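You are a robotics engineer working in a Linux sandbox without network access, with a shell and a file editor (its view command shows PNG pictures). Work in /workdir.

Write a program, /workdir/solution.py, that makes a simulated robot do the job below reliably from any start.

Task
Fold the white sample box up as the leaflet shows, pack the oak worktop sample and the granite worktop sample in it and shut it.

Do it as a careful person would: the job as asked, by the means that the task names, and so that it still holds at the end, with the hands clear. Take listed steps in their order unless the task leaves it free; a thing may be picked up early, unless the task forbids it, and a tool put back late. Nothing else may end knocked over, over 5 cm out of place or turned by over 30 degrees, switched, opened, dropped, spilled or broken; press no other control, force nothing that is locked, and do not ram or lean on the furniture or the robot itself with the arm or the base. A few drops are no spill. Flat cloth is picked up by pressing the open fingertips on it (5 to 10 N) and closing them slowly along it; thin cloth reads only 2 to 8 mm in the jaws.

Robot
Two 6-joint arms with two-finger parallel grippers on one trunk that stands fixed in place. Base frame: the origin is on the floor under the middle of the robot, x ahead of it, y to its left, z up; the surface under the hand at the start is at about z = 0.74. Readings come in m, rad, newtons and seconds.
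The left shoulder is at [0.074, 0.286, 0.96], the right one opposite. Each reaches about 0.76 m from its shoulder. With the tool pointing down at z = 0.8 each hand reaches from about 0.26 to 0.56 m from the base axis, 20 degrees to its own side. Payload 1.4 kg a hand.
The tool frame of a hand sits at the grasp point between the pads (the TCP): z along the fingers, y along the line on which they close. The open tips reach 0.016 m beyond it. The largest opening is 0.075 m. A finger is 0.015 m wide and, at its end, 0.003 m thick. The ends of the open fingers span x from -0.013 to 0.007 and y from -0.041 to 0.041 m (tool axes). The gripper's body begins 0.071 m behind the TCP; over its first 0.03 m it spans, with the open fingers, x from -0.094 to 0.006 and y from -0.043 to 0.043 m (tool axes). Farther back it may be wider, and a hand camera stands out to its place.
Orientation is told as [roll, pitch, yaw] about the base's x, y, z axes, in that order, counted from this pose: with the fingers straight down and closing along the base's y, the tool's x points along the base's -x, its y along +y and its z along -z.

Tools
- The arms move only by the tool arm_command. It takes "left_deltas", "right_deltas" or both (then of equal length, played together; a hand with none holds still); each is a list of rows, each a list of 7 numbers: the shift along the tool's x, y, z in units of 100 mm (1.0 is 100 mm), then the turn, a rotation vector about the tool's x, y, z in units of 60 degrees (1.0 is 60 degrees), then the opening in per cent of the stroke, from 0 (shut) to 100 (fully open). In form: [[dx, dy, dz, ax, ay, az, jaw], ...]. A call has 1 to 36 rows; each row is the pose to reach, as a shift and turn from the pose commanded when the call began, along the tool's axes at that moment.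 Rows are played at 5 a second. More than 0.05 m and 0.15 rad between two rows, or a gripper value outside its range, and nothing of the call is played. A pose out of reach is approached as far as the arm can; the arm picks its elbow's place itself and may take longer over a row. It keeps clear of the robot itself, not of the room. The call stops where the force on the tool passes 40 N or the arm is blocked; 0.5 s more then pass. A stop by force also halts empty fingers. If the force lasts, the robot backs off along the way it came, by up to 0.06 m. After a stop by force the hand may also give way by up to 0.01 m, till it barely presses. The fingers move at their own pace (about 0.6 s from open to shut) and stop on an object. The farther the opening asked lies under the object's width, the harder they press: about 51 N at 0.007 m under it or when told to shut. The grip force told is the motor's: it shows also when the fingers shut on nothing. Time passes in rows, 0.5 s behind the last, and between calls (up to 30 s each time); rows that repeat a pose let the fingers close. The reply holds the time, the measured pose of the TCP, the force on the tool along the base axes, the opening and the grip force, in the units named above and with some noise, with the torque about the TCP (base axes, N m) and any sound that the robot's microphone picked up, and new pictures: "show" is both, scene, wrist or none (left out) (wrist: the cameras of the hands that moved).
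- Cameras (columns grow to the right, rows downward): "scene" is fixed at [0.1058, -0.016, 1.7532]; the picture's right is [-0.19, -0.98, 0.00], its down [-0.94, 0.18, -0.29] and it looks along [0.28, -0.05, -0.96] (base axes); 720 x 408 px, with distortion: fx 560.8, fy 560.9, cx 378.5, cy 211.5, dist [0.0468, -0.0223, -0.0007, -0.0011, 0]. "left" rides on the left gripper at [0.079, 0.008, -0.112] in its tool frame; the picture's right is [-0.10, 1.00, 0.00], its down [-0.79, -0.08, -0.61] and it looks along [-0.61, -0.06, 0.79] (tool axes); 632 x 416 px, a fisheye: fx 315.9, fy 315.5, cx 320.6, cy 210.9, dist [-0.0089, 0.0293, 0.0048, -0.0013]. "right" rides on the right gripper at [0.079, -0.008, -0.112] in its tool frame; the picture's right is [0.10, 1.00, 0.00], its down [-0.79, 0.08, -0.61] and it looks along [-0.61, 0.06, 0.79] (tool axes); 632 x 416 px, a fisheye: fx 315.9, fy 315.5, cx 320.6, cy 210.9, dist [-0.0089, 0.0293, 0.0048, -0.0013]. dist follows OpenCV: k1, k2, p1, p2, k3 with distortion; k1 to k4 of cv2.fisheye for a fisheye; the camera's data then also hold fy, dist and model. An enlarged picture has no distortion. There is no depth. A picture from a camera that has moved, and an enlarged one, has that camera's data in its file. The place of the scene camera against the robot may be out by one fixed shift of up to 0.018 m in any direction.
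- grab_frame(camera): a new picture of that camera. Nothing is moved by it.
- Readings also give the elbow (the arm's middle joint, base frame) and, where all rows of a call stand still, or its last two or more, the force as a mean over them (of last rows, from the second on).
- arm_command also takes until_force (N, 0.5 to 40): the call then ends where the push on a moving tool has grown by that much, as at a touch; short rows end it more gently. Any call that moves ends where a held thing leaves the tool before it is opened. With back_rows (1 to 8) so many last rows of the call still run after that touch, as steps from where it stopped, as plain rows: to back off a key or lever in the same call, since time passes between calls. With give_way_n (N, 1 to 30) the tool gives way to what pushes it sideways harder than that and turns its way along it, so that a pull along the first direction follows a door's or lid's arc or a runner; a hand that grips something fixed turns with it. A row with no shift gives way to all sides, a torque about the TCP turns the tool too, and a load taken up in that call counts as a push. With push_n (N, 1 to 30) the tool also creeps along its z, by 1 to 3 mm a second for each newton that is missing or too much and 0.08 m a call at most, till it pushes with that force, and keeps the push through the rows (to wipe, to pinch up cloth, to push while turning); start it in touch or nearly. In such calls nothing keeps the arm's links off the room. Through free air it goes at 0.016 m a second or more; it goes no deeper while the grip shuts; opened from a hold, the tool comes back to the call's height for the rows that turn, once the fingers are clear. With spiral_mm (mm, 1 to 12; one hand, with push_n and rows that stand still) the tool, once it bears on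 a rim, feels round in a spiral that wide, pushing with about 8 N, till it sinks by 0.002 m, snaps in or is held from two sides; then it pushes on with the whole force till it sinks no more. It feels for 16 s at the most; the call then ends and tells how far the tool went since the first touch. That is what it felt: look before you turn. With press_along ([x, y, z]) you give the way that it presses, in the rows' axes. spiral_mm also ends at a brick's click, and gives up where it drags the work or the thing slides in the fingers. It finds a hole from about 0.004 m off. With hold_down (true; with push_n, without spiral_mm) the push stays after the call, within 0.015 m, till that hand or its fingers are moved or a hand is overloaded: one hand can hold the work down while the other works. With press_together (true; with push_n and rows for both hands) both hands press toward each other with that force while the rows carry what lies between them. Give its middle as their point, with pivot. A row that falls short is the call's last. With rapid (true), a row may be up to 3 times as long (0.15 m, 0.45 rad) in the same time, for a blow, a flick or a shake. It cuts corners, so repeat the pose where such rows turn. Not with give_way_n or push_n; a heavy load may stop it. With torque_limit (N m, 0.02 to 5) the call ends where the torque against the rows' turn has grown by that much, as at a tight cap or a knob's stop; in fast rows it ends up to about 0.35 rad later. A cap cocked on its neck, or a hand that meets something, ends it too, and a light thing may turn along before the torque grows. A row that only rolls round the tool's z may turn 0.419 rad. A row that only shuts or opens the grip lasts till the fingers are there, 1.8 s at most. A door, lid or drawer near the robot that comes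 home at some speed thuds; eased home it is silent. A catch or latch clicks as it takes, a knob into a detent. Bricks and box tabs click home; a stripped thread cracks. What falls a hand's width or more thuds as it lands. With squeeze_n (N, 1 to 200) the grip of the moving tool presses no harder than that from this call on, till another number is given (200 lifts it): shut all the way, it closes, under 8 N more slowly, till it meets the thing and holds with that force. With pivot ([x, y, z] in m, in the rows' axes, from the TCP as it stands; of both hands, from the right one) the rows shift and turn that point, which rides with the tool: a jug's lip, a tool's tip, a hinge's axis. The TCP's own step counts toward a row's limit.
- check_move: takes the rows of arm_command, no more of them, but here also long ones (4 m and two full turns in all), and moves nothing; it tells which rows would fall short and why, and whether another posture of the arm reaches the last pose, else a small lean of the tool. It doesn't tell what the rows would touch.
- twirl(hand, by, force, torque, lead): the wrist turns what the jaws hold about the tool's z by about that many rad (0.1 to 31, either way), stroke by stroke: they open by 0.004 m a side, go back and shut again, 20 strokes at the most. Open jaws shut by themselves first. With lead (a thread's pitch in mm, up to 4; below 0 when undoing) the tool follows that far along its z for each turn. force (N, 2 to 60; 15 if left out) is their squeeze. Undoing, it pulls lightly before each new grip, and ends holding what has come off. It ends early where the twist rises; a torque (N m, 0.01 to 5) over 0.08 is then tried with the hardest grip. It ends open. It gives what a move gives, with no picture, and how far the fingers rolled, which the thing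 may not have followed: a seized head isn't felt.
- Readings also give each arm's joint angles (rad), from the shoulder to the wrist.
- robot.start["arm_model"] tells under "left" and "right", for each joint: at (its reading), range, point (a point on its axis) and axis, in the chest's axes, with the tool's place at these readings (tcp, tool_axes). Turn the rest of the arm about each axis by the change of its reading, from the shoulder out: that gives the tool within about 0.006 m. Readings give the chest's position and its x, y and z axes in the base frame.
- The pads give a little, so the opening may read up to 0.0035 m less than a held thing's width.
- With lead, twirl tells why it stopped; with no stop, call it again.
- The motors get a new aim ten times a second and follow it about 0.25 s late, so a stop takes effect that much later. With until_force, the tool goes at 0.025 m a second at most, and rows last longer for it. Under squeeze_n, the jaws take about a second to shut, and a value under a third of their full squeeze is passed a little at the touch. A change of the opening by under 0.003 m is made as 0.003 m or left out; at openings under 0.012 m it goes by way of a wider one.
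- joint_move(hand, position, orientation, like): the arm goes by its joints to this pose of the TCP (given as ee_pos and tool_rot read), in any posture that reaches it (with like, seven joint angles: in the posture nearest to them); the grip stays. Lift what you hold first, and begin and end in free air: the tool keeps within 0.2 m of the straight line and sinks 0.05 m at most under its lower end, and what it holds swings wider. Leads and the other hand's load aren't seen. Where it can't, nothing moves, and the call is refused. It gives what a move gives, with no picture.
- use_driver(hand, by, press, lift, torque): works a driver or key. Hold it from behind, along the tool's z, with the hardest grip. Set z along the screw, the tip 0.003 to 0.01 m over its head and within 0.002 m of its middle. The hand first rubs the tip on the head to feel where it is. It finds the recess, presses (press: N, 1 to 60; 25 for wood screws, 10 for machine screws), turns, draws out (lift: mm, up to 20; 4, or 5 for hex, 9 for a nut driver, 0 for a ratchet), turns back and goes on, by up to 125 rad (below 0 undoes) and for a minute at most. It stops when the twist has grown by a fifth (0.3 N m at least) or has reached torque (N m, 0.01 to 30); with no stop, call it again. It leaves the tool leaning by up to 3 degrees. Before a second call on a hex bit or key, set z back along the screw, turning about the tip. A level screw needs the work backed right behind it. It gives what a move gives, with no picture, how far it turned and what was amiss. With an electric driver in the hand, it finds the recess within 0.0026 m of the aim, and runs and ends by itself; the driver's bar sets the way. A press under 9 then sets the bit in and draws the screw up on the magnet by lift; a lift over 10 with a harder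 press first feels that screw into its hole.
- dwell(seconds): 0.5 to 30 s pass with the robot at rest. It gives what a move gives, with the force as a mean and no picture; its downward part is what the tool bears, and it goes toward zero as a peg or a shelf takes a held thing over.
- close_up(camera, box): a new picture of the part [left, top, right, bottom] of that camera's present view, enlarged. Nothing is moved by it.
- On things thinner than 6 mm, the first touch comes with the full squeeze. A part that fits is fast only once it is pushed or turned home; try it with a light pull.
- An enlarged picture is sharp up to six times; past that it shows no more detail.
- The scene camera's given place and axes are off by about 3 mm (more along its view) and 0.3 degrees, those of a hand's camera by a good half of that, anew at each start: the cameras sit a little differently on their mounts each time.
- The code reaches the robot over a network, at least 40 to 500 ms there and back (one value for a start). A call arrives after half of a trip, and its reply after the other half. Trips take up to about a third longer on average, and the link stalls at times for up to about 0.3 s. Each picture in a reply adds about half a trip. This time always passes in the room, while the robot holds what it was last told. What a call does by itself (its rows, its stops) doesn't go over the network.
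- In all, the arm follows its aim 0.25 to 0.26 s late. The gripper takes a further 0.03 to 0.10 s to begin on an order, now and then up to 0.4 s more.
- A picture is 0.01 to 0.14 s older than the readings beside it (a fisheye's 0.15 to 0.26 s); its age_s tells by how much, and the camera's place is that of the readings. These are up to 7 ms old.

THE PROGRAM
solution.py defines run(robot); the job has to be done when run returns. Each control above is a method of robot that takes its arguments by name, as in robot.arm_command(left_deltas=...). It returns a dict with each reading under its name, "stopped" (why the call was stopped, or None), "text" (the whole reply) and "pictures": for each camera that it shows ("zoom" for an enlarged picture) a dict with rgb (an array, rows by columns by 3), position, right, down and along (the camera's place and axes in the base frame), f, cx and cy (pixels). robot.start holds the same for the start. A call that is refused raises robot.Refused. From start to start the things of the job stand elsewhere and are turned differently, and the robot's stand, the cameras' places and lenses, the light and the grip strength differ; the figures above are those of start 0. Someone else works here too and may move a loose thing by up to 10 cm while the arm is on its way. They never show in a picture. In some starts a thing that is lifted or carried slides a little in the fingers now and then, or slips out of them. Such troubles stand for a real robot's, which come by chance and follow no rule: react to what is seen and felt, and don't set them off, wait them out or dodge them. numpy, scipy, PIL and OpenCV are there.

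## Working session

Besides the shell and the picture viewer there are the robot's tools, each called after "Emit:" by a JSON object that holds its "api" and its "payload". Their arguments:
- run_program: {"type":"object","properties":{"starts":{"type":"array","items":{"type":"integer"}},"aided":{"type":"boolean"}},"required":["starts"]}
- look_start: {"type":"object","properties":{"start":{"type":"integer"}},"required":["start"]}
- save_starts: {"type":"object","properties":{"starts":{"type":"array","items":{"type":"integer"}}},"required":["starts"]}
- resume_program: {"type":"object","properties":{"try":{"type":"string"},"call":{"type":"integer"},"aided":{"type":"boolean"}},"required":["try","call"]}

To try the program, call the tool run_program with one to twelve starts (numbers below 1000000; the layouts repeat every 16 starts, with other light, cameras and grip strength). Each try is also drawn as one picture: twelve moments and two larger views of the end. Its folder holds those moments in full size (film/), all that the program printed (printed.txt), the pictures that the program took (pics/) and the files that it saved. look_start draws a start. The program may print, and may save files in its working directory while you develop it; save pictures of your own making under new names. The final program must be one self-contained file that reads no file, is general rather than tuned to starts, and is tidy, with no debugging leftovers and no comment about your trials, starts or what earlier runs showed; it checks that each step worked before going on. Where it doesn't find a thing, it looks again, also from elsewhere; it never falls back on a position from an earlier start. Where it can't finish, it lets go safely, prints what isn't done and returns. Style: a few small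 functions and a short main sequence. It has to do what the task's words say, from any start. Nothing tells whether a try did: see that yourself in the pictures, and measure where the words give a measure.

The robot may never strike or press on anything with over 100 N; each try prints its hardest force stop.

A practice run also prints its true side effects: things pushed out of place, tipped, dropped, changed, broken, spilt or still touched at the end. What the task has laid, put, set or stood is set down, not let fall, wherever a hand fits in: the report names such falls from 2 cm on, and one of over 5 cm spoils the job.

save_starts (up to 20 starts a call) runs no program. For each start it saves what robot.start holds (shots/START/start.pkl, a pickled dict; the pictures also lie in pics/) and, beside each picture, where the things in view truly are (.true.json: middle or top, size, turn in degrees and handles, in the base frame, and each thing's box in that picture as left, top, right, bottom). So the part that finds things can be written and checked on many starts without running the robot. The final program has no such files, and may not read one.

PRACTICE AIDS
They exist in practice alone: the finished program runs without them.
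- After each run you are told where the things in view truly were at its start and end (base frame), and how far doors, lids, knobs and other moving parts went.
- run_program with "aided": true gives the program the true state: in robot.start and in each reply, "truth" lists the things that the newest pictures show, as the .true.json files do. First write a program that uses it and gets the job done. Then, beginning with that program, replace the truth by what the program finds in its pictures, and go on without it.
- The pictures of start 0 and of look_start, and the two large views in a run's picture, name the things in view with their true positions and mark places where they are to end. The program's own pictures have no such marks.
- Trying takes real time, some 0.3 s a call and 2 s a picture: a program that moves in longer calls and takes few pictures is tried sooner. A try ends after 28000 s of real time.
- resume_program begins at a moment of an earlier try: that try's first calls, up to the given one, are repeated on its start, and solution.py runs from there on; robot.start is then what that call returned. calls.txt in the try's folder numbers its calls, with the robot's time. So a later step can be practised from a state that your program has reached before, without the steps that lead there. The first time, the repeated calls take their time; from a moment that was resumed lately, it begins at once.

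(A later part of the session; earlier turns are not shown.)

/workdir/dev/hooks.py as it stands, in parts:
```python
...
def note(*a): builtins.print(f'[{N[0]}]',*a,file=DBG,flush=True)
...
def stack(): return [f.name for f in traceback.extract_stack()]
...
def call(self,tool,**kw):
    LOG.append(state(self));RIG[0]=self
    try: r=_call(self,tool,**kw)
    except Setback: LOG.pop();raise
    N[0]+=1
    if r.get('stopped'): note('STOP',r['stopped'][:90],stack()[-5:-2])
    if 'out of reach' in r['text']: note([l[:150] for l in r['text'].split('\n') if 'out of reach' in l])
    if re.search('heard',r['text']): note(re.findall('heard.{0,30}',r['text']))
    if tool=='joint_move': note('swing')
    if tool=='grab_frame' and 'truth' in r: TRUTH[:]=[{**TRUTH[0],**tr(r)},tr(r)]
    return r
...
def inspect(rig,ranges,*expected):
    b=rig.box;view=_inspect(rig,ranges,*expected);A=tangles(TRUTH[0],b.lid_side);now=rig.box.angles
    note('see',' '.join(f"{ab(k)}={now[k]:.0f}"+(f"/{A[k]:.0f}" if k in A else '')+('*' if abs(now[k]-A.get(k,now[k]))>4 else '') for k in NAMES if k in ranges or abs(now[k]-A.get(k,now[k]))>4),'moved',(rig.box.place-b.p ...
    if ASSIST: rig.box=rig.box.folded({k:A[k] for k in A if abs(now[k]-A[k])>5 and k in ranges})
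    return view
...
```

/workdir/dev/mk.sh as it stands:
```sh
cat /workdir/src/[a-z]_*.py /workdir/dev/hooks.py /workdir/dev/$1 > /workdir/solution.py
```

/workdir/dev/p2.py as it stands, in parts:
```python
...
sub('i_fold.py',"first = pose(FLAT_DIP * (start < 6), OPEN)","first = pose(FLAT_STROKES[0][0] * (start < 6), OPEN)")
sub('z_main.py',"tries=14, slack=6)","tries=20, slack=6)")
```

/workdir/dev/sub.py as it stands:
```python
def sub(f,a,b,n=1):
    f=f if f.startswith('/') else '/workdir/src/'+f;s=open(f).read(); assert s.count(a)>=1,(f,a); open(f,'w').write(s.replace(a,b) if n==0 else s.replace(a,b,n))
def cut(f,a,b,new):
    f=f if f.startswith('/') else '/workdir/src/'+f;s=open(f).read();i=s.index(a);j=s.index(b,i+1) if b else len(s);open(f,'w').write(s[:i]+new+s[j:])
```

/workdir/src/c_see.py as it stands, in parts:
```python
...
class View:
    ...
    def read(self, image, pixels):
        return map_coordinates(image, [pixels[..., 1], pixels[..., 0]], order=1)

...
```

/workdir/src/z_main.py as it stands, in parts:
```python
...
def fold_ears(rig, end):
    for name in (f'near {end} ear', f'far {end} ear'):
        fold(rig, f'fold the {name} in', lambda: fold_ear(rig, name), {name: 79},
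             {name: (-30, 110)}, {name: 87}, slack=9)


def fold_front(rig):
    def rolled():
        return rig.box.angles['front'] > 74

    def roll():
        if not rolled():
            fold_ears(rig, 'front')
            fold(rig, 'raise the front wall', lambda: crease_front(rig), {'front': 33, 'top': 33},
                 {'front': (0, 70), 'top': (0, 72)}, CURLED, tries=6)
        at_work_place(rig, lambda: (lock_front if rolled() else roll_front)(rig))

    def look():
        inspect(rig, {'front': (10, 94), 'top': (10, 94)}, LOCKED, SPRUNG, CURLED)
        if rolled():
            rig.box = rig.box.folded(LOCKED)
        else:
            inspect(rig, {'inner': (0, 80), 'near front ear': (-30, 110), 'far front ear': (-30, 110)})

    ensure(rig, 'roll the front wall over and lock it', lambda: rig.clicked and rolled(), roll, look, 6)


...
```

```bash
cd /workdir/dev; python - <<'EOF'
exec(open('sub.py').read())
sub('z_main.py',"""        if not rolled():
            fold_ears(rig, 'front')""","""        if rig.box.angles['inner'] < 30:
            fold_ears(rig, 'front')""")
sub('z_main.py',"""            inspect(rig, {'inner': (0, 80), 'near front ear': (-30, 110), 'far front ear': (-30, 110)})""","""            inspect(rig, {'inner': (0, 80)})""")
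sub('z_main.py',"""def fold_front(rig):
""","""def fold_front(rig):
    \"\"\"Fold the ears in and roll the wall over them. A wall that has sprung back needs only to be rolled again.\"\"\"
""")
sub('hooks.py',"note('STOP',r['stopped'][:90],stack()[-5:-2])","note('STOP',r['stopped'][:90],[s for s in stack() if s not in ('play','move','call')][-3:])")
EOF
echo "ASSIST=False;WATCH=('roll_front','lock_front')" > h2.py; sh mk.sh h2.py; sed -n 49,60p hooks.py | cut -c1-260
```

```text
            if 'truth' in self.last: peek(self)
Rig.play=play
_look=Arm.look
def look(self):
    v=_look(self);b=self.rig.box;v.n=N[0]
    VIEWS.append(dict(n=N[0],hand=self.name,lens=v.lens,jpg=cv2.imencode('.png',v.rgb)[1],mounted=v.mounted,pivot=v.pivot,free=np.packbits(v.free),joints=v.joints,mount=v.mount,box=b and (b.place,dict(b.angles)),truth=TRUTH[-1],tag=stack()[-6:-2]));v.rec=VIEWS
Arm.look=look
def err(rig):
    b=TRUTH[0].get('box')
    if not b or not rig.box: return ''
    return f"err {(rig.box.place[:2]-b['centre'][:2])*1e3} {(rig.box.place[2]-b['yaw']+90)%180-90:.1f}"
def where(arm,tag='',tip=None):
Traceback (most recent call last):
  File "<stdin>", line 10, in <module>
  File "<string>", line 2, in sub
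FileNotFoundError: [Errno 2] No such file or directory: '/workdir/src/hooks.py'
```

Emit:
{"api": "run_program", "payload": {"starts": [108,124,140,156,115,116,117,118,119,120], "aided": true}}

```text
start 108: the program ran to its end; ended at 1777 s after 525 calls; force stops 0; side effects: none; picture: runs/168_start108/film.png
truly, at the start (base frame, m): white sample box middle [0.372, -0.007, 0.741], turned 157.0 degrees; oak worktop sample middle [0.372, 0.215, 0.75], turned -11.0 degrees; white sample box inside top [0.371, -0.009, 0.743], turned 157.0 degrees; granite worktop sample middle [0.293, -0.443, 0.75], turned 84.0 degrees; white sample box right front ear middle [0.309, 0.13, 0.741], turned to -0.0 degrees (shut 90.0, open 0.0); white sample box lid middle [0.296, -0.19, 0.741], turned to 0.0 degrees (shut 90.0, open 0.0); white sample box left lid wing middle [0.388, -0.231, 0.741], turned to 0.0 degrees (shut 90.0, open 0.0); white sample box back wall middle [0.333, -0.101, 0.741], turned to -0.0 degrees (shut 90.0, open 0.0); white sample box right side middle [0.269, 0.035, 0.741], turned to 0.0 degrees (shut 90.0, open 0.0); white sample box front wall middle [0.411, 0.086, 0.741], turned to -0.0 degrees (shut 90.0, open 0.0); white sample box left back ear middle [0.436, -0.143, 0.741], turned to 0.0 degrees (shut 90.0, open 0.0); white sample box wall top middle [0.422, 0.112, 0.741], turned to -0.0 degrees (shut 90.0, open 0.0); white sample box inner wall middle [0.432, 0.137, 0.741], turned to 0.0 degrees (shut 90.0, open 0.0); white sample box lid flap middle [0.261, -0.274, 0.741], turned to 0.0 degrees (shut 90.0, open 0.0); white sample box right lid wing middle [0.202, -0.154, 0.741], turned to 0.0 degrees (shut 90.0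, open 0.0); white sample box right back ear middle [0.231, -0.058, 0.741], turned to 0.0 degrees (shut 90.0, open 0.0)
truly, at the end (base frame, m): white sample box inside top [0.374, 0.037, 0.743], turned 175.0 degrees; white sample box wall top middle [0.381, 0.112, 0.791], turned to 88.0 degrees (shut 90.0, open 0.0); white sample box front wall middle [0.381, 0.116, 0.766], turned to 89.4 degrees (shut 90.0, open 0.0); white sample box inner wall middle [0.38, 0.108, 0.767], turned to 91.2 degrees (shut 90.0, open 0.0); white sample box right side middle [0.288, 0.047, 0.766], turned to 89.6 degrees (shut 90.0, open 0.0); white sample box right lid wing middle [0.292, 0.042, 0.768], turned to 89.1 degrees (shut 90.0, open 0.0); short pine block middle [0.5, 0.68, 0.91], turned -5.0 degrees; white sample box lid middle [0.374, 0.033, 0.787], turned to 94.3 degrees (shut 90.0, open 0.0); white sample box back wall middle [0.367, -0.038, 0.766], turned to 88.3 degrees (shut 90.0, open 0.0); white sample box left side middle [0.461, 0.031, 0.766], turned to 89.7 degrees (shut 90.0, open 0.0); leaflet middle [0.647, -0.157, 0.873], turned -95.0 degrees
truly, parts that move: white sample box right front ear turns from 90 (shut) to 0 (open) degrees: -0 at the start, -18.9 to 160.3 on the way, 89.6 at the end; white sample box lid turns from 90 (shut) to 0 (open) degrees: 0 at the start, -0.8 to 94.3 on the way, 94.3 at the end; white sample box left lid wing turns from 90 (shut) to 0 (open) degrees: 0 at the start, 0 to 88.6 on the way, 87.9 at the end; white sample box back wall turns from 90 (shut) to 0 (open) degrees: -0 at the start, -2 to 90.5 on the way, 88.3 at the end; white sample box right side turns from 90 (shut) to 0 (open) degrees: 0 at the start, 0 to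 142.5 on the way, 89.6 at the end; white sample box front wall turns from 90 (shut) to 0 (open) degrees: -0 at the start, -0 to 90.6 on the way, 89.4 at the end; white sample box left back ear turns from 90 (shut) to 0 (open) degrees: 0 at the start, -13.4 to 159.3 on the way, 90.6 at the end; white sample box wall top turns from 90 (shut) to 0 (open) degrees: -0 at the start, -0.1 to 98.2 on the way, 88 at the end
[524] done

start 124: the program ran to its end; ended at 1610 s after 523 calls; force stops 1, the hardest at 40 N; side effects: none; picture: runs/168_start124/film.png
truly, at the start (base frame, m): white sample box middle [0.372, -0.007, 0.741], turned 157.0 degrees; oak worktop sample middle [0.372, 0.215, 0.75], turned -11.0 degrees; white sample box inside top [0.371, -0.009, 0.743], turned 157.0 degrees; granite worktop sample middle [0.293, -0.443, 0.75], turned 84.0 degrees; white sample box right front ear middle [0.309, 0.13, 0.741], turned to -0.0 degrees (shut 90.0, open 0.0); white sample box right side middle [0.269, 0.035, 0.741], turned to 0.0 degrees (shut 90.0, open 0.0); white sample box front wall middle [0.411, 0.086, 0.741], turned to -0.0 degrees (shut 90.0, open 0.0); white sample box wall top middle [0.422, 0.112, 0.741], turned to -0.0 degrees (shut 90.0, open 0.0); white sample box inner wall middle [0.432, 0.137, 0.741], turned to 0.0 degrees (shut 90.0, open 0.0); white sample box lid middle [0.296, -0.19, 0.741], turned to 0.0 degrees (shut 90.0, open 0.0); white sample box left lid wing middle [0.388, -0.231, 0.741], turned to 0.0 degrees (shut 90.0, open 0.0); white sample box lid flap middle [0.261, -0.274, 0.741], turned to 0.0 degrees (shut 90.0, open 0.0); white sample box back wall middle [0.333, -0.101, 0.741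], turned to -0.0 degrees (shut 90.0, open 0.0); white sample box left back ear middle [0.436, -0.143, 0.741], turned to 0.0 degrees (shut 90.0, open 0.0); white sample box right back ear middle [0.231, -0.058, 0.741], turned to 0.0 degrees (shut 90.0, open 0.0); white sample box right lid wing middle [0.202, -0.154, 0.741], turned to 0.0 degrees (shut 90.0, open 0.0)
truly, at the end (base frame, m): white sample box wall top middle [0.383, 0.101, 0.791], turned to 87.7 degrees (shut 90.0, open 0.0); white sample box front wall middle [0.383, 0.104, 0.766], turned to 89.4 degrees (shut 90.0, open 0.0); white sample box inner wall middle [0.383, 0.097, 0.767], turned to 91.5 degrees (shut 90.0, open 0.0); white sample box lid flap middle [0.382, 0.092, 0.765], turned to 85.2 degrees (shut 90.0, open 0.0); white sample box back wall middle [0.372, -0.05, 0.766], turned to 87.6 degrees (shut 90.0, open 0.0); short pine block middle [0.5, 0.68, 0.91], turned -5.0 degrees; white sample box right side middle [0.291, 0.034, 0.766], turned to 89.6 degrees (shut 90.0, open 0.0); white sample box right lid wing middle [0.296, 0.029, 0.769], turned to 91.0 degrees (shut 90.0, open 0.0); white sample box lid middle [0.377, 0.02, 0.788], turned to 94.5 degrees (shut 90.0, open 0.0); white sample box left side middle [0.464, 0.021, 0.766], turned to 89.6 degrees (shut 90.0, open 0.0); leaflet middle [0.647, -0.157, 0.873], turned -95.0 degrees
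truly, parts that move: white sample box right front ear turns from 90 (shut) to 0 (open) degrees: -0 at the start, -17.8 to 160.4 on the way, 89.6 at the end; white sample box right side turns from 90 (shut) to 0 (open) degrees: 0 at the start, 0 to 141.3 on the way, 89.6 at the end; white sample box front wall turns from 90 (shut) to 0 (open) degrees: -0 at the start, -0.1 to 90.6 on the way, 89.4 at the end; white sample box wall top turns from 90 (shut) to 0 (open) degrees: -0 at the start, -0 to 98.3 on the way, 87.7 at the end; white sample box inner wall turns from 90 (shut) to 0 (open) degrees: 0 at the start, 0 to 107.6 on the way, 91.5 at the end; white sample box lid turns from 90 (shut) to 0 (open) degrees: 0 at the start, -0.6 to 94.5 on the way, 94.5 at the end; white sample box left lid wing turns from 90 (shut) to 0 (open) degrees: 0 at the start, 0 to 89.5 on the way, 88.7 at the end; white sample box lid flap turns from 90 (shut) to 0 (open) degrees: 0 at the start, 0 to 126.6 on the way, 85.2 at the end
[522] done

start 140: the program ran to its end; ended at 2284 s after 674 calls; force stops 0; side effects: none; picture: runs/168_start140/film.png
truly, at the start (base frame, m): white sample box middle [0.372, -0.007, 0.741], turned 157.0 degrees; oak worktop sample middle [0.372, 0.215, 0.75], turned -11.0 degrees; white sample box inside top [0.371, -0.009, 0.743], turned 157.0 degrees; granite worktop sample middle [0.293, -0.443, 0.75], turned 84.0 degrees; white sample box lid middle [0.296, -0.19, 0.741], turned to 0.0 degrees (shut 90.0, open 0.0); white sample box left lid wing middle [0.388, -0.231, 0.741], turned to 0.0 degrees (shut 90.0, open 0.0); white sample box lid flap middle [0.261, -0.274, 0.741], turned to 0.0 degrees (shut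 90.0, open 0.0); white sample box back wall middle [0.333, -0.101, 0.741], turned to -0.0 degrees (shut 90.0, open 0.0); white sample box left back ear middle [0.436, -0.143, 0.741], turned to 0.0 degrees (shut 90.0, open 0.0); white sample box right lid wing middle [0.202, -0.154, 0.741], turned to 0.0 degrees (shut 90.0, open 0.0); white sample box right side middle [0.269, 0.035, 0.741], turned to 0.0 degrees (shut 90.0, open 0.0); white sample box right front ear middle [0.309, 0.13, 0.741], turned to -0.0 degrees (shut 90.0, open 0.0); white sample box right back ear middle [0.231, -0.058, 0.741], turned to 0.0 degrees (shut 90.0, open 0.0); white sample box front wall middle [0.411, 0.086, 0.741], turned to -0.0 degrees (shut 90.0, open 0.0); white sample box wall top middle [0.422, 0.112, 0.741], turned to -0.0 degrees (shut 90.0, open 0.0); white sample box inner wall middle [0.432, 0.137, 0.741], turned to 0.0 degrees (shut 90.0, open 0.0)
truly, at the end (base frame, m): white sample box middle [0.379, 0.118, 0.741], turned -175.0 degrees; oak worktop sample middle [0.417, 0.098, 0.753], turned -85.0 degrees; white sample box inside top [0.379, 0.116, 0.743], turned -175.0 degrees; granite worktop sample middle [0.344, 0.093, 0.753], turned 95.0 degrees; white sample box lid flap middle [0.387, 0.019, 0.939], turned to 5.4 degrees (shut 90.0, open 0.0); white sample box right lid wing middle [0.304, 0.024, 0.849], turned to 87.8 degrees (shut 90.0, open 0.0); white sample box lid middle [0.388, 0.012, 0.847], turned to 48.9 degrees (shut 90.0, open 0.0); white sample box right side middle [0.293, 0.111, 0.766], turned to 90.2 degrees (shut 90.0, open 0.0); white sample box right back ear middle [0.326, 0.039, 0.766], turned to 87.1 degrees (shut 90.0, open 0.0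); white sample box left lid wing middle [0.471, 0.037, 0.849], turned to 80.7 degrees (shut 90.0, open 0.0); white sample box wall top middle [0.373, 0.191, 0.791], turned to 90.4 degrees (shut 90.0, open 0.0); white sample box back wall middle [0.387, 0.024, 0.759], turned to 44.7 degrees (shut 90.0, open 0.0); white sample box inner wall middle [0.373, 0.188, 0.766], turned to 88.7 degrees (shut 90.0, open 0.0); white sample box front wall middle [0.373, 0.195, 0.766], turned to 89.4 degrees (shut 90.0, open 0.0); white sample box left back ear middle [0.444, 0.049, 0.766], turned to 87.8 degrees (shut 90.0, open 0.0); white sample box left side middle [0.465, 0.125, 0.766], turned to 90.3 degrees (shut 90.0, open 0.0)
truly, parts that move: white sample box lid turns from 90 (shut) to 0 (open) degrees: 0 at the start, -0.5 to 92.7 on the way, 48.9 at the end; white sample box left lid wing turns from 90 (shut) to 0 (open) degrees: 0 at the start, 0 to 89.4 on the way, 80.7 at the end; white sample box lid flap turns from 90 (shut) to 0 (open) degrees: 0 at the start, -29.8 to 136.4 on the way, 5.4 at the end; white sample box back wall turns from 90 (shut) to 0 (open) degrees: -0 at the start, -1.5 to 90.5 on the way, 44.7 at the end; white sample box left back ear turns from 90 (shut) to 0 (open) degrees: 0 at the start, -15.7 to 160.1 on the way, 87.8 at the end; white sample box right lid wing turns from 90 (shut) to 0 (open) degrees: 0 at the start, 0 to 91.9 on the way, 87.8 at the end; white sample box right side turns from 90 (shut) to 0 (open) degrees: 0 at the start, 0 to 141.7 on the way, 90.2 at the end; white sample box right front ear turns from 90 (shut) to 0 (open) degrees: -0 at the start, -19 to 160.4 on the way, 89.6 at the end
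[674] END could not shut the lid

start 156: the program ran to its end; ended at 1675 s after 596 calls; force stops 1, the hardest at 40 N; side effects: none; picture: runs/168_start156/film.png
truly, at the start (base frame, m): white sample box middle [0.372, -0.007, 0.741], turned 157.0 degrees; oak worktop sample middle [0.372, 0.215, 0.75], turned -11.0 degrees; white sample box inside top [0.371, -0.009, 0.743], turned 157.0 degrees; granite worktop sample middle [0.293, -0.443, 0.75], turned 84.0 degrees; white sample box right front ear middle [0.309, 0.13, 0.741], turned to -0.0 degrees (shut 90.0, open 0.0); white sample box lid middle [0.296, -0.19, 0.741], turned to 0.0 degrees (shut 90.0, open 0.0); white sample box left lid wing middle [0.388, -0.231, 0.741], turned to 0.0 degrees (shut 90.0, open 0.0); white sample box right side middle [0.269, 0.035, 0.741], turned to 0.0 degrees (shut 90.0, open 0.0); white sample box front wall middle [0.411, 0.086, 0.741], turned to -0.0 degrees (shut 90.0, open 0.0); white sample box lid flap middle [0.261, -0.274, 0.741], turned to 0.0 degrees (shut 90.0, open 0.0); white sample box wall top middle [0.422, 0.112, 0.741], turned to -0.0 degrees (shut 90.0, open 0.0); white sample box inner wall middle [0.432, 0.137, 0.741], turned to 0.0 degrees (shut 90.0, open 0.0); white sample box back wall middle [0.333, -0.101, 0.741], turned to -0.0 degrees (shut 90.0, open 0.0); white sample box left back ear middle [0.436, -0.143, 0.741], turned to 0.0 degrees (shut 90.0, open 0.0); white sample box right lid wing middle [0.202, -0.154, 0.741], turned to 0.0 degrees (shut 90.0, open 0.0); white sample box right back ear middle [0.231, -0.058, 0.741], turned to 0.0 degrees (shut 90.0, open 0.0)
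truly, at the end (base frame, m): white sample box middle [0.353, 0.049, 0.741], turned -154.0 degrees; oak worktop sample middle [0.483, 0.433, 0.75], turned 88.0 degrees; white sample box inside top [0.353, 0.048, 0.743], turned -154.0 degrees; granite worktop sample middle [0.293, -0.443, 0.75], turned 84.0 degrees; white sample box inner wall middle [0.314, 0.128, 0.799], turned to 72.9 degrees (shut 90.0, open 0.0); white sample box wall top middle [0.305, 0.146, 0.784], turned to 25.0 degrees (shut 90.0, open 0.0); white sample box front wall middle [0.312, 0.132, 0.761], turned to 52.1 degrees (shut 90.0, open 0.0); white sample box right front ear middle [0.268, 0.09, 0.767], turned to 88.5 degrees (shut 90.0, open 0.0); white sample box left front ear middle [0.372, 0.142, 0.767], turned to 86.6 degrees (shut 90.0, open 0.0); white sample box right side middle [0.275, 0.011, 0.766], turned to 88.9 degrees (shut 90.0, open 0.0); white sample box left side middle [0.431, 0.088, 0.766], turned to 87.5 degrees (shut 90.0, open 0.0); white sample box right lid wing middle [0.351, -0.175, 0.745], turned to 0.4 degrees (shut 90.0, open 0.0); white sample box right back ear middle [0.311, -0.082, 0.766], turned to -18.2 degrees (shut 90.0, open 0.0); white sample box back wall middle [0.397, -0.041, 0.742], turned to 0.0 degrees (shut 90.0, open 0.0); white sample box left back ear middle [0.481, 0.001, 0.766], turned to -12.4 degrees (shut 90.0, open 0.0); white sample box lid flap middle [0.481, -0.209, 0.749], turned to 1.3 degrees (shut 90.0, open 0.0)
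truly, parts that move: white sample box right front ear turns from 90 (shut) to 0 (open) degrees: -0 at the start, -19.2 to 160.7 on the way, 88.5 at the end; white sample box lid turns from 90 (shut) to 0 (open) degrees: 0 at the start, -0.2 to 15.9 on the way, 2.5 at the end; white sample box left lid wing turns from 90 (shut) to 0 (open) degrees: 0 at the start, 0 to 1.2 on the way, 0.6 at the end; white sample box right side turns from 90 (shut) to 0 (open) degrees: 0 at the start, 0 to 142.1 on the way, 88.9 at the end; white sample box front wall turns from 90 (shut) to 0 (open) degrees: -0 at the start, -0 to 90.6 on the way, 52.1 at the end; white sample box lid flap turns from 90 (shut) to 0 (open) degrees: 0 at the start, 0 to 7.2 on the way, 1.3 at the end; white sample box wall top turns from 90 (shut) to 0 (open) degrees: -0 at the start, -3.8 to 98.2 on the way, 25 at the end; white sample box inner wall turns from 90 (shut) to 0 (open) degrees: 0 at the start, -0.1 to 126.7 on the way, 72.9 at the end
[596] END could not roll the front wall over and lock it

start 115: the program ran to its end; ended at 1695 s after 520 calls; force stops 0; side effects: none; picture: runs/168_start115/film.png
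truly, at the start (base frame, m): white sample box middle [0.449, -0.16, 0.741], turned -8.0 degrees; oak worktop sample middle [0.5, 0.295, 0.75], turned 128.0 degrees; white sample box inside top [0.45, -0.159, 0.743], turned -8.0 degrees; granite worktop sample middle [0.479, -0.438, 0.75], turned 162.0 degrees; white sample box left lid wing middle [0.379, 0.053, 0.741], turned to 0.0 degrees (shut 90.0, open 0.0); white sample box left back ear middle [0.354, -0.044, 0.741], turned to 0.0 degrees (shut 90.0, open 0.0); white sample box lid middle [0.478, 0.035, 0.741], turned to 0.0 degrees (shut 90.0, open 0.0); white sample box lid flap middle [0.492, 0.125, 0.741], turned to 0.0 degrees (shut 90.0, open 0.0); white sample box back wall middle [0.464, -0.06, 0.741], turned to -0.0 degrees (shut 90.0, open 0.0); white sample box left side middle [0.339, -0.144, 0.741], turned to 0.0 degrees (shut 90.0, open 0.0); white sample box right lid wing middle [0.578, 0.023, 0.741], turned to 0.0 degrees (shut 90.0, open 0.0); white sample box right back ear middle [0.574, -0.077, 0.741], turned to 0.0 degrees (shut 90.0, open 0.0); white sample box inner wall middle [0.426, -0.315, 0.741], turned to 0.0 degrees (shut 90.0, open 0.0); white sample box left front ear middle [0.325, -0.245, 0.741], turned to -0.0 degrees (shut 90.0, open 0.0); white sample box wall top middle [0.431, -0.288, 0.741], turned to -0.0 degrees (shut 90.0, open 0.0); white sample box right side middle [0.559, -0.177, 0.741], turned to 0.0 degrees (shut 90.0, open 0.0)
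truly, at the end (base frame, m): white sample box wall top middle [0.406, -0.105, 0.791], turned to 89.7 degrees (shut 90.0, open 0.0); white sample box front wall middle [0.406, -0.109, 0.766], turned to 89.4 degrees (shut 90.0, open 0.0); white sample box inner wall middle [0.405, -0.102, 0.766], turned to 89.5 degrees (shut 90.0, open 0.0); white sample box left side middle [0.313, -0.039, 0.766], turned to 89.7 degrees (shut 90.0, open 0.0); white sample box back wall middle [0.394, 0.045, 0.766], turned to 87.6 degrees (shut 90.0, open 0.0); white sample box lid middle [0.399, -0.025, 0.787], turned to 95.0 degrees (shut 90.0, open 0.0); short pine block middle [0.55, 0.68, 0.91], turned -5.0 degrees; white sample box right side middle [0.486, -0.025, 0.766], turned to 89.7 degrees (shut 90.0, open 0.0)
truly, parts that move: white sample box left lid wing turns from 90 (shut) to 0 (open) degrees: 0 at the start, 0 to 92.6 on the way, 90.6 at the end; white sample box left back ear turns from 90 (shut) to 0 (open) degrees: 0 at the start, -19.9 to 160.7 on the way, 89.4 at the end; white sample box lid turns from 90 (shut) to 0 (open) degrees: 0 at the start, -1.5 to 95 on the way, 95 at the end; white sample box lid flap turns from 90 (shut) to 0 (open) degrees: 0 at the start, 0 to 122.2 on the way, 84.6 at the end; white sample box back wall turns from 90 (shut) to 0 (open) degrees: -0 at the start, -2.5 to 90.5 on the way, 87.6 at the end; white sample box left side turns from 90 (shut) to 0 (open) degrees: 0 at the start, 0 to 141.8 on the way, 89.7 at the end; white sample box right lid wing turns from 90 (shut) to 0 (open) degrees: 0 at the start, 0 to 89 on the way, 88.8 at the end; white sample box right back ear turns from 90 (shut) to 0 (open) degrees: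 0 at the start, -15.4 to 157.9 on the way, 89.5 at the end
[519] done

start 116: the program ran to its end; ended at 1731 s after 504 calls; force stops 0; side effects: none; picture: runs/168_start116/film.png
truly, at the start (base frame, m): white sample box middle [0.323, -0.006, 0.741], turned 24.0 degrees; oak worktop sample middle [0.346, 0.401, 0.75], turned -22.0 degrees; white sample box inside top [0.323, -0.004, 0.743], turned 24.0 degrees; granite worktop sample middle [0.312, -0.41, 0.75], turned 91.0 degrees; white sample box right back ear middle [0.383, 0.132, 0.741], turned to 0.0 degrees (shut 90.0, open 0.0); white sample box right lid wing middle [0.333, 0.218, 0.741], turned to 0.0 degrees (shut 90.0, open 0.0); white sample box back wall middle [0.282, 0.086, 0.741], turned to -0.0 degrees (shut 90.0, open 0.0); white sample box lid middle [0.242, 0.174, 0.741], turned to -0.0 degrees (shut 90.0, open 0.0); white sample box right side middle [0.425, 0.04, 0.741], turned to 0.0 degrees (shut 90.0, open 0.0); white sample box lid flap middle [0.205, 0.257, 0.741], turned to 0.0 degrees (shut 90.0, open 0.0); white sample box left lid wing middle [0.149, 0.135, 0.741], turned to 0.0 degrees (shut 90.0, open 0.0); white sample box left back ear middle [0.181, 0.04, 0.741], turned to 0.0 degrees (shut 90.0, open 0.0); leaflet middle [0.64, 0.07, 0.873], turned -90.0 degrees; white sample box right front ear middle [0.467, -0.054, 0.741], turned to -0.0 degrees (shut 90.0, open 0.0); white sample box left side middle [0.222, -0.052, 0.741], turned to 0.0 degrees (shut 90.0, open 0.0); white sample box front wall middle [0.365, -0.098, 0.741], turned to -0.0 degrees (shut 90.0, open 0.0)
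truly, at the end (base frame, m): white sample box inside top [0.366, -0.031, 0.743], turned 4.0 degrees; white sample box wall top middle [0.371, -0.106, 0.791], turned to 90.3 degrees (shut 90.0, open 0.0); white sample box front wall middle [0.371, -0.11, 0.766], turned to 89.4 degrees (shut 90.0, open 0.0); white sample box inner wall middle [0.371, -0.103, 0.766], turned to 88.8 degrees (shut 90.0, open 0.0); white sample box lid flap middle [0.371, -0.098, 0.764], turned to 84.6 degrees (shut 90.0, open 0.0); white sample box left side middle [0.28, -0.039, 0.766], turned to 89.7 degrees (shut 90.0, open 0.0); white sample box left lid wing middle [0.284, -0.034, 0.768], turned to 88.4 degrees (shut 90.0, open 0.0); white sample box lid middle [0.366, -0.026, 0.787], turned to 95.1 degrees (shut 90.0, open 0.0); white sample box back wall middle [0.361, 0.044, 0.766], turned to 87.6 degrees (shut 90.0, open 0.0); white sample box right side middle [0.453, -0.027, 0.766], turned to 89.7 degrees (shut 90.0, open 0.0)
truly, parts that move: white sample box right back ear turns from 90 (shut) to 0 (open) degrees: 0 at the start, -13.6 to 151.9 on the way, 89.4 at the end; white sample box right lid wing turns from 90 (shut) to 0 (open) degrees: 0 at the start, 0 to 90.8 on the way, 89.7 at the end; white sample box back wall turns from 90 (shut) to 0 (open) degrees: -0 at the start, -1.8 to 90.5 on the way, 87.6 at the end; white sample box lid turns from 90 (shut) to 0 (open) degrees: -0 at the start, -0.7 to 95.1 on the way, 95.1 at the end; white sample box right side turns from 90 (shut) to 0 (open) degrees: 0 at the start, 0 to 140.4 on the way, 89.7 at the end; white sample box lid flap turns from 90 (shut) to 0 (open) degrees: 0 at the start, 0 to 131.2 on the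 way, 84.6 at the end; white sample box left lid wing turns from 90 (shut) to 0 (open) degrees: 0 at the start, 0 to 91.9 on the way, 88.4 at the end; white sample box left back ear turns from 90 (shut) to 0 (open) degrees: 0 at the start, -19.4 to 161 on the way, 89.5 at the end
[503] done

start 117: the program ran to its end; ended at 1601 s after 508 calls; force stops 0; side effects: none; picture: runs/168_start117/film.png
truly, at the start (base frame, m): white sample box middle [0.37, -0.143, 0.741], turned -14.0 degrees; oak worktop sample middle [0.457, 0.229, 0.75], turned -11.0 degrees; white sample box inside top [0.371, -0.142, 0.743], turned -14.0 degrees; granite worktop sample middle [0.442, -0.452, 0.75], turned 22.0 degrees; white sample box front wall middle [0.345, -0.241, 0.741], turned to -0.0 degrees (shut 90.0, open 0.0); white sample box wall top middle [0.338, -0.268, 0.741], turned to -0.0 degrees (shut 90.0, open 0.0); white sample box inner wall middle [0.331, -0.295, 0.741], turned to 0.0 degrees (shut 90.0, open 0.0); white sample box right front ear middle [0.452, -0.27, 0.741], turned to -0.0 degrees (shut 90.0, open 0.0); white sample box left front ear middle [0.237, -0.215, 0.741], turned to -0.0 degrees (shut 90.0, open 0.0); white sample box right side middle [0.478, -0.171, 0.741], turned to 0.0 degrees (shut 90.0, open 0.0); white sample box left side middle [0.263, -0.116, 0.741], turned to 0.0 degrees (shut 90.0, open 0.0); white sample box back wall middle [0.395, -0.045, 0.741], turned to -0.0 degrees (shut 90.0, open 0.0); short pine block middle [0.5, 0.63, 0.91], turned -5.0 degrees; white sample box right back ear middle [0.503, -0.073, 0.741], turned to 0.0 degrees (shut 90.0, open 0.0); white sample box left back ear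 middle [0.288, -0.018, 0.741], turned to 0.0 degrees (shut 90.0, open 0.0); leaflet middle [0.662, -0.13, 0.873], turned -91.0 degrees
truly, at the end (base frame, m): white sample box inside top [0.393, -0.036, 0.743], turned 5.0 degrees; white sample box wall top middle [0.4, -0.111, 0.791], turned to 90.5 degrees (shut 90.0, open 0.0); white sample box front wall middle [0.4, -0.114, 0.766], turned to 89.4 degrees (shut 90.0, open 0.0); white sample box inner wall middle [0.4, -0.107, 0.766], turned to 88.7 degrees (shut 90.0, open 0.0); short pine block middle [0.5, 0.63, 0.91], turned -5.0 degrees; white sample box left side middle [0.307, -0.045, 0.766], turned to 89.7 degrees (shut 90.0, open 0.0); white sample box left lid wing middle [0.311, -0.04, 0.768], turned to 88.0 degrees (shut 90.0, open 0.0); white sample box lid middle [0.393, -0.03, 0.787], turned to 95.1 degrees (shut 90.0, open 0.0); white sample box back wall middle [0.386, 0.04, 0.766], turned to 87.6 degrees (shut 90.0, open 0.0); white sample box right side middle [0.48, -0.029, 0.766], turned to 89.7 degrees (shut 90.0, open 0.0)
truly, parts that move: white sample box front wall turns from 90 (shut) to 0 (open) degrees: -0 at the start, -0 to 90.5 on the way, 89.4 at the end; white sample box wall top turns from 90 (shut) to 0 (open) degrees: -0 at the start, -0 to 97.6 on the way, 90.5 at the end; white sample box inner wall turns from 90 (shut) to 0 (open) degrees: 0 at the start, 0 to 110 on the way, 88.7 at the end; white sample box right front ear turns from 90 (shut) to 0 (open) degrees: -0 at the start, -15.9 to 158.9 on the way, 89.6 at the end; white sample box left front ear turns from 90 (shut) to 0 (open) degrees: -0 at the start, -20.7 to 160.5 on the way, 89.6 at the end; white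 sample box right side turns from 90 (shut) to 0 (open) degrees: 0 at the start, 0 to 141.5 on the way, 89.7 at the end; white sample box left side turns from 90 (shut) to 0 (open) degrees: 0 at the start, 0 to 142.3 on the way, 89.7 at the end; white sample box back wall turns from 90 (shut) to 0 (open) degrees: -0 at the start, -1.1 to 90.5 on the way, 87.6 at the end
[507] done

start 118: the program ran to its end; ended at 1987 s after 565 calls; force stops 0; side effects: none; picture: runs/168_start118/film.png
truly, at the start (base frame, m): white sample box middle [0.435, -0.169, 0.741], turned -9.0 degrees; oak worktop sample middle [0.495, 0.31, 0.75], turned -86.0 degrees; white sample box inside top [0.435, -0.167, 0.743], turned -9.0 degrees; granite worktop sample middle [0.557, -0.493, 0.75], turned 20.0 degrees; white sample box inner wall middle [0.409, -0.323, 0.741], turned to 0.0 degrees (shut 90.0, open 0.0); white sample box left front ear middle [0.309, -0.252, 0.741], turned to -0.0 degrees (shut 90.0, open 0.0); short pine block middle [0.55, 0.68, 0.91], turned -5.0 degrees; white sample box wall top middle [0.414, -0.296, 0.741], turned to -0.0 degrees (shut 90.0, open 0.0); white sample box lid flap middle [0.481, 0.116, 0.741], turned to 0.0 degrees (shut 90.0, open 0.0); white sample box front wall middle [0.418, -0.269, 0.741], turned to -0.0 degrees (shut 90.0, open 0.0); white sample box left lid wing middle [0.367, 0.045, 0.741], turned to 0.0 degrees (shut 90.0, open 0.0)
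truly, at the end (base frame, m): white sample box inside top [0.403, -0.035, 0.743], turned 4.0 degrees; white sample box wall top middle [0.408, -0.11, 0.791], turned to 90.3 degrees (shut 90.0, open 0.0); white sample box front wall middle [0.409, -0.114, 0.766], turned to 89.4 degrees (shut 90.0, open 0.0); white sample box inner wall middle [0.408, -0.107, 0.766], turned to 88.9 degrees (shut 90.0, open 0.0); white sample box left side middle [0.317, -0.043, 0.766], turned to 89.7 degrees (shut 90.0, open 0.0); white sample box left lid wing middle [0.321, -0.038, 0.768], turned to 87.9 degrees (shut 90.0, open 0.0); white sample box back wall middle [0.398, 0.04, 0.766], turned to 87.8 degrees (shut 90.0, open 0.0); white sample box lid middle [0.403, -0.03, 0.787], turned to 94.9 degrees (shut 90.0, open 0.0); short pine block middle [0.55, 0.68, 0.91], turned -5.0 degrees; white sample box right side middle [0.49, -0.031, 0.766], turned to 89.7 degrees (shut 90.0, open 0.0)
truly, parts that move: white sample box inner wall turns from 90 (shut) to 0 (open) degrees: 0 at the start, 0 to 108.6 on the way, 88.9 at the end; white sample box left front ear turns from 90 (shut) to 0 (open) degrees: -0 at the start, -19.9 to 160.6 on the way, 89.6 at the end; white sample box wall top turns from 90 (shut) to 0 (open) degrees: -0 at the start, -0.1 to 99.1 on the way, 90.3 at the end; white sample box lid flap turns from 90 (shut) to 0 (open) degrees: 0 at the start, 0 to 122.3 on the way, 84.9 at the end; white sample box front wall turns from 90 (shut) to 0 (open) degrees: -0 at the start, -0 to 90.6 on the way, 89.4 at the end; white sample box left lid wing turns from 90 (shut) to 0 (open) degrees: 0 at the start, 0 to 91.4 on the way, 87.9 at the end; white sample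 box left side turns from 90 (shut) to 0 (open) degrees: 0 at the start, 0 to 141.6 on the way, 89.7 at the end; white sample box right front ear turns from 90 (shut) to 0 (open) degrees: -0 at the start, -13.9 to 157.3 on the way, 89.6 at the end
[564] done

start 119: the program ran to its end; ended at 1776 s after 537 calls; force stops 0; side effects: none; picture: runs/168_start119/film.png
truly, at the start (base frame, m): white sample box middle [0.421, -0.129, 0.741], turned 17.0 degrees; oak worktop sample middle [0.48, 0.339, 0.75], turned 66.0 degrees; white sample box inside top [0.42, -0.128, 0.743], turned 17.0 degrees; granite worktop sample middle [0.406, -0.371, 0.75], turned 137.0 degrees; short pine block middle [0.55, 0.73, 0.91], turned -5.0 degrees; white sample box left front ear middle [0.345, -0.26, 0.741], turned to -0.0 degrees (shut 90.0, open 0.0); white sample box lid flap middle [0.336, 0.147, 0.741], turned to 0.0 degrees (shut 90.0, open 0.0); white sample box inner wall middle [0.467, -0.279, 0.741], turned to 0.0 degrees (shut 90.0, open 0.0); white sample box wall top middle [0.459, -0.253, 0.741], turned to -0.0 degrees (shut 90.0, open 0.0); white sample box front wall middle [0.45, -0.226, 0.741], turned to -0.0 degrees (shut 90.0, open 0.0); white sample box right lid wing middle [0.458, 0.092, 0.741], turned to 0.0 degrees (shut 90.0, open 0.0); white sample box left side middle [0.314, -0.162, 0.741], turned to 0.0 degrees (shut 90.0, open 0.0)
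truly, at the end (base frame, m): white sample box inside top [0.403, -0.027, 0.743], turned 4.0 degrees; white sample box wall top middle [0.408, -0.103, 0.79], turned to 90.7 degrees (shut 90.0, open 0.0); white sample box front wall middle [0.408, -0.106, 0.766], turned to 89.4 degrees (shut 90.0, open 0.0); white sample box inner wall middle [0.407, -0.099, 0.766], turned to 88.5 degrees (shut 90.0, open 0.0); white sample box lid flap middle [0.407, -0.094, 0.764], turned to 84.6 degrees (shut 90.0, open 0.0); white sample box left side middle [0.316, -0.035, 0.766], turned to 89.9 degrees (shut 90.0, open 0.0); white sample box left lid wing middle [0.32, -0.03, 0.768], turned to 87.9 degrees (shut 90.0, open 0.0); white sample box back wall middle [0.397, 0.048, 0.766], turned to 87.6 degrees (shut 90.0, open 0.0); white sample box lid middle [0.402, -0.022, 0.787], turned to 95.1 degrees (shut 90.0, open 0.0); white sample box right side middle [0.489, -0.023, 0.766], turned to 89.7 degrees (shut 90.0, open 0.0)
truly, parts that move: white sample box left front ear turns from 90 (shut) to 0 (open) degrees: -0 at the start, -19.2 to 160.7 on the way, 89.6 at the end; white sample box lid flap turns from 90 (shut) to 0 (open) degrees: 0 at the start, 0 to 126.8 on the way, 84.6 at the end; white sample box inner wall turns from 90 (shut) to 0 (open) degrees: 0 at the start, 0 to 109.5 on the way, 88.5 at the end; white sample box wall top turns from 90 (shut) to 0 (open) degrees: -0 at the start, -0 to 98.2 on the way, 90.7 at the end; white sample box front wall turns from 90 (shut) to 0 (open) degrees: -0 at the start, -0 to 90.7 on the way, 89.4 at the end; white sample box right lid wing turns from 90 (shut) to 0 (open) degrees: 0 at the start, 0 to 90.3 on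 the way, 87.9 at the end; white sample box left side turns from 90 (shut) to 0 (open) degrees: 0 at the start, 0 to 142.1 on the way, 89.9 at the end; white sample box left back ear turns from 90 (shut) to 0 (open) degrees: 0 at the start, -19.4 to 160.2 on the way, 89.4 at the end
[536] done

start 120: the program ran to its end; ended at 1473 s after 466 calls; force stops 0; side effects: none; picture: runs/168_start120/film.png
truly, at the start (base frame, m): white sample box middle [0.435, -0.031, 0.741], turned 4.0 degrees; oak worktop sample middle [0.518, 0.355, 0.75], turned 154.0 degrees; white sample box inside top [0.435, -0.03, 0.743], turned 4.0 degrees; granite worktop sample middle [0.533, -0.407, 0.75], turned 36.0 degrees; short pine block middle [0.55, 0.73, 0.91], turned -5.0 degrees; white sample box lid flap middle [0.415, 0.257, 0.741], turned to 0.0 degrees (shut 90.0, open 0.0); white sample box left front ear middle [0.331, -0.141, 0.741], turned to -0.0 degrees (shut 90.0, open 0.0); white sample box left lid wing middle [0.321, 0.162, 0.741], turned to 0.0 degrees (shut 90.0, open 0.0); white sample box inner wall middle [0.446, -0.188, 0.741], turned to 0.0 degrees (shut 90.0, open 0.0); white sample box lid middle [0.421, 0.165, 0.741], turned to 0.0 degrees (shut 90.0, open 0.0); white sample box wall top middle [0.444, -0.16, 0.741], turned to -0.0 degrees (shut 90.0, open 0.0); caliper slider middle [0.522, 0.894, 0.888], slid to 0.06 (shut 0.0, open 0.105); white sample box right lid wing middle [0.521, 0.176, 0.741], turned to 0.0 degrees (shut 90.0, open 0.0); white sample box front wall middle [0.442, -0.132, 0.741], turned to -0.0 degrees (shut 90.0, open 0.0)
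truly, at the end (base frame, m): white sample box inside top [0.397, -0.034, 0.743], turned 3.0 degrees; white sample box wall top middle [0.401, -0.109, 0.791], turned to 90.3 degrees (shut 90.0, open 0.0); white sample box front wall middle [0.401, -0.113, 0.766], turned to 89.4 degrees (shut 90.0, open 0.0); white sample box inner wall middle [0.401, -0.106, 0.766], turned to 88.8 degrees (shut 90.0, open 0.0); white sample box left side middle [0.31, -0.041, 0.766], turned to 89.7 degrees (shut 90.0, open 0.0); white sample box left lid wing middle [0.315, -0.036, 0.768], turned to 90.6 degrees (shut 90.0, open 0.0); white sample box back wall middle [0.392, 0.042, 0.766], turned to 87.6 degrees (shut 90.0, open 0.0); white sample box lid middle [0.396, -0.029, 0.787], turned to 95.1 degrees (shut 90.0, open 0.0); white sample box right side middle [0.483, -0.031, 0.766], turned to 89.7 degrees (shut 90.0, open 0.0)
truly, parts that move: white sample box lid flap turns from 90 (shut) to 0 (open) degrees: 0 at the start, 0 to 127.1 on the way, 84.6 at the end; white sample box left front ear turns from 90 (shut) to 0 (open) degrees: -0 at the start, -23.5 to 160.5 on the way, 89.6 at the end; white sample box left lid wing turns from 90 (shut) to 0 (open) degrees: 0 at the start, 0 to 93.7 on the way, 90.6 at the end; white sample box inner wall turns from 90 (shut) to 0 (open) degrees: 0 at the start, 0 to 108.3 on the way, 88.8 at the end; white sample box lid turns from 90 (shut) to 0 (open) degrees: 0 at the start, -0.8 to 95.1 on the way, 95.1 at the end; white sample box wall top turns from 90 (shut) to 0 (open) degrees: -0 at the start, -0 to 97.9 on the way, 90.3 at the end; caliper slider slides from 0 (shut) to 105 (open) mm: 60 at the start, 60 to 60 on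 the way, 60 at the end; white sample box right lid wing turns from 90 (shut) to 0 (open) degrees: 0 at the start, 0 to 87.9 on the way, 87.9 at the end
[465] done
```

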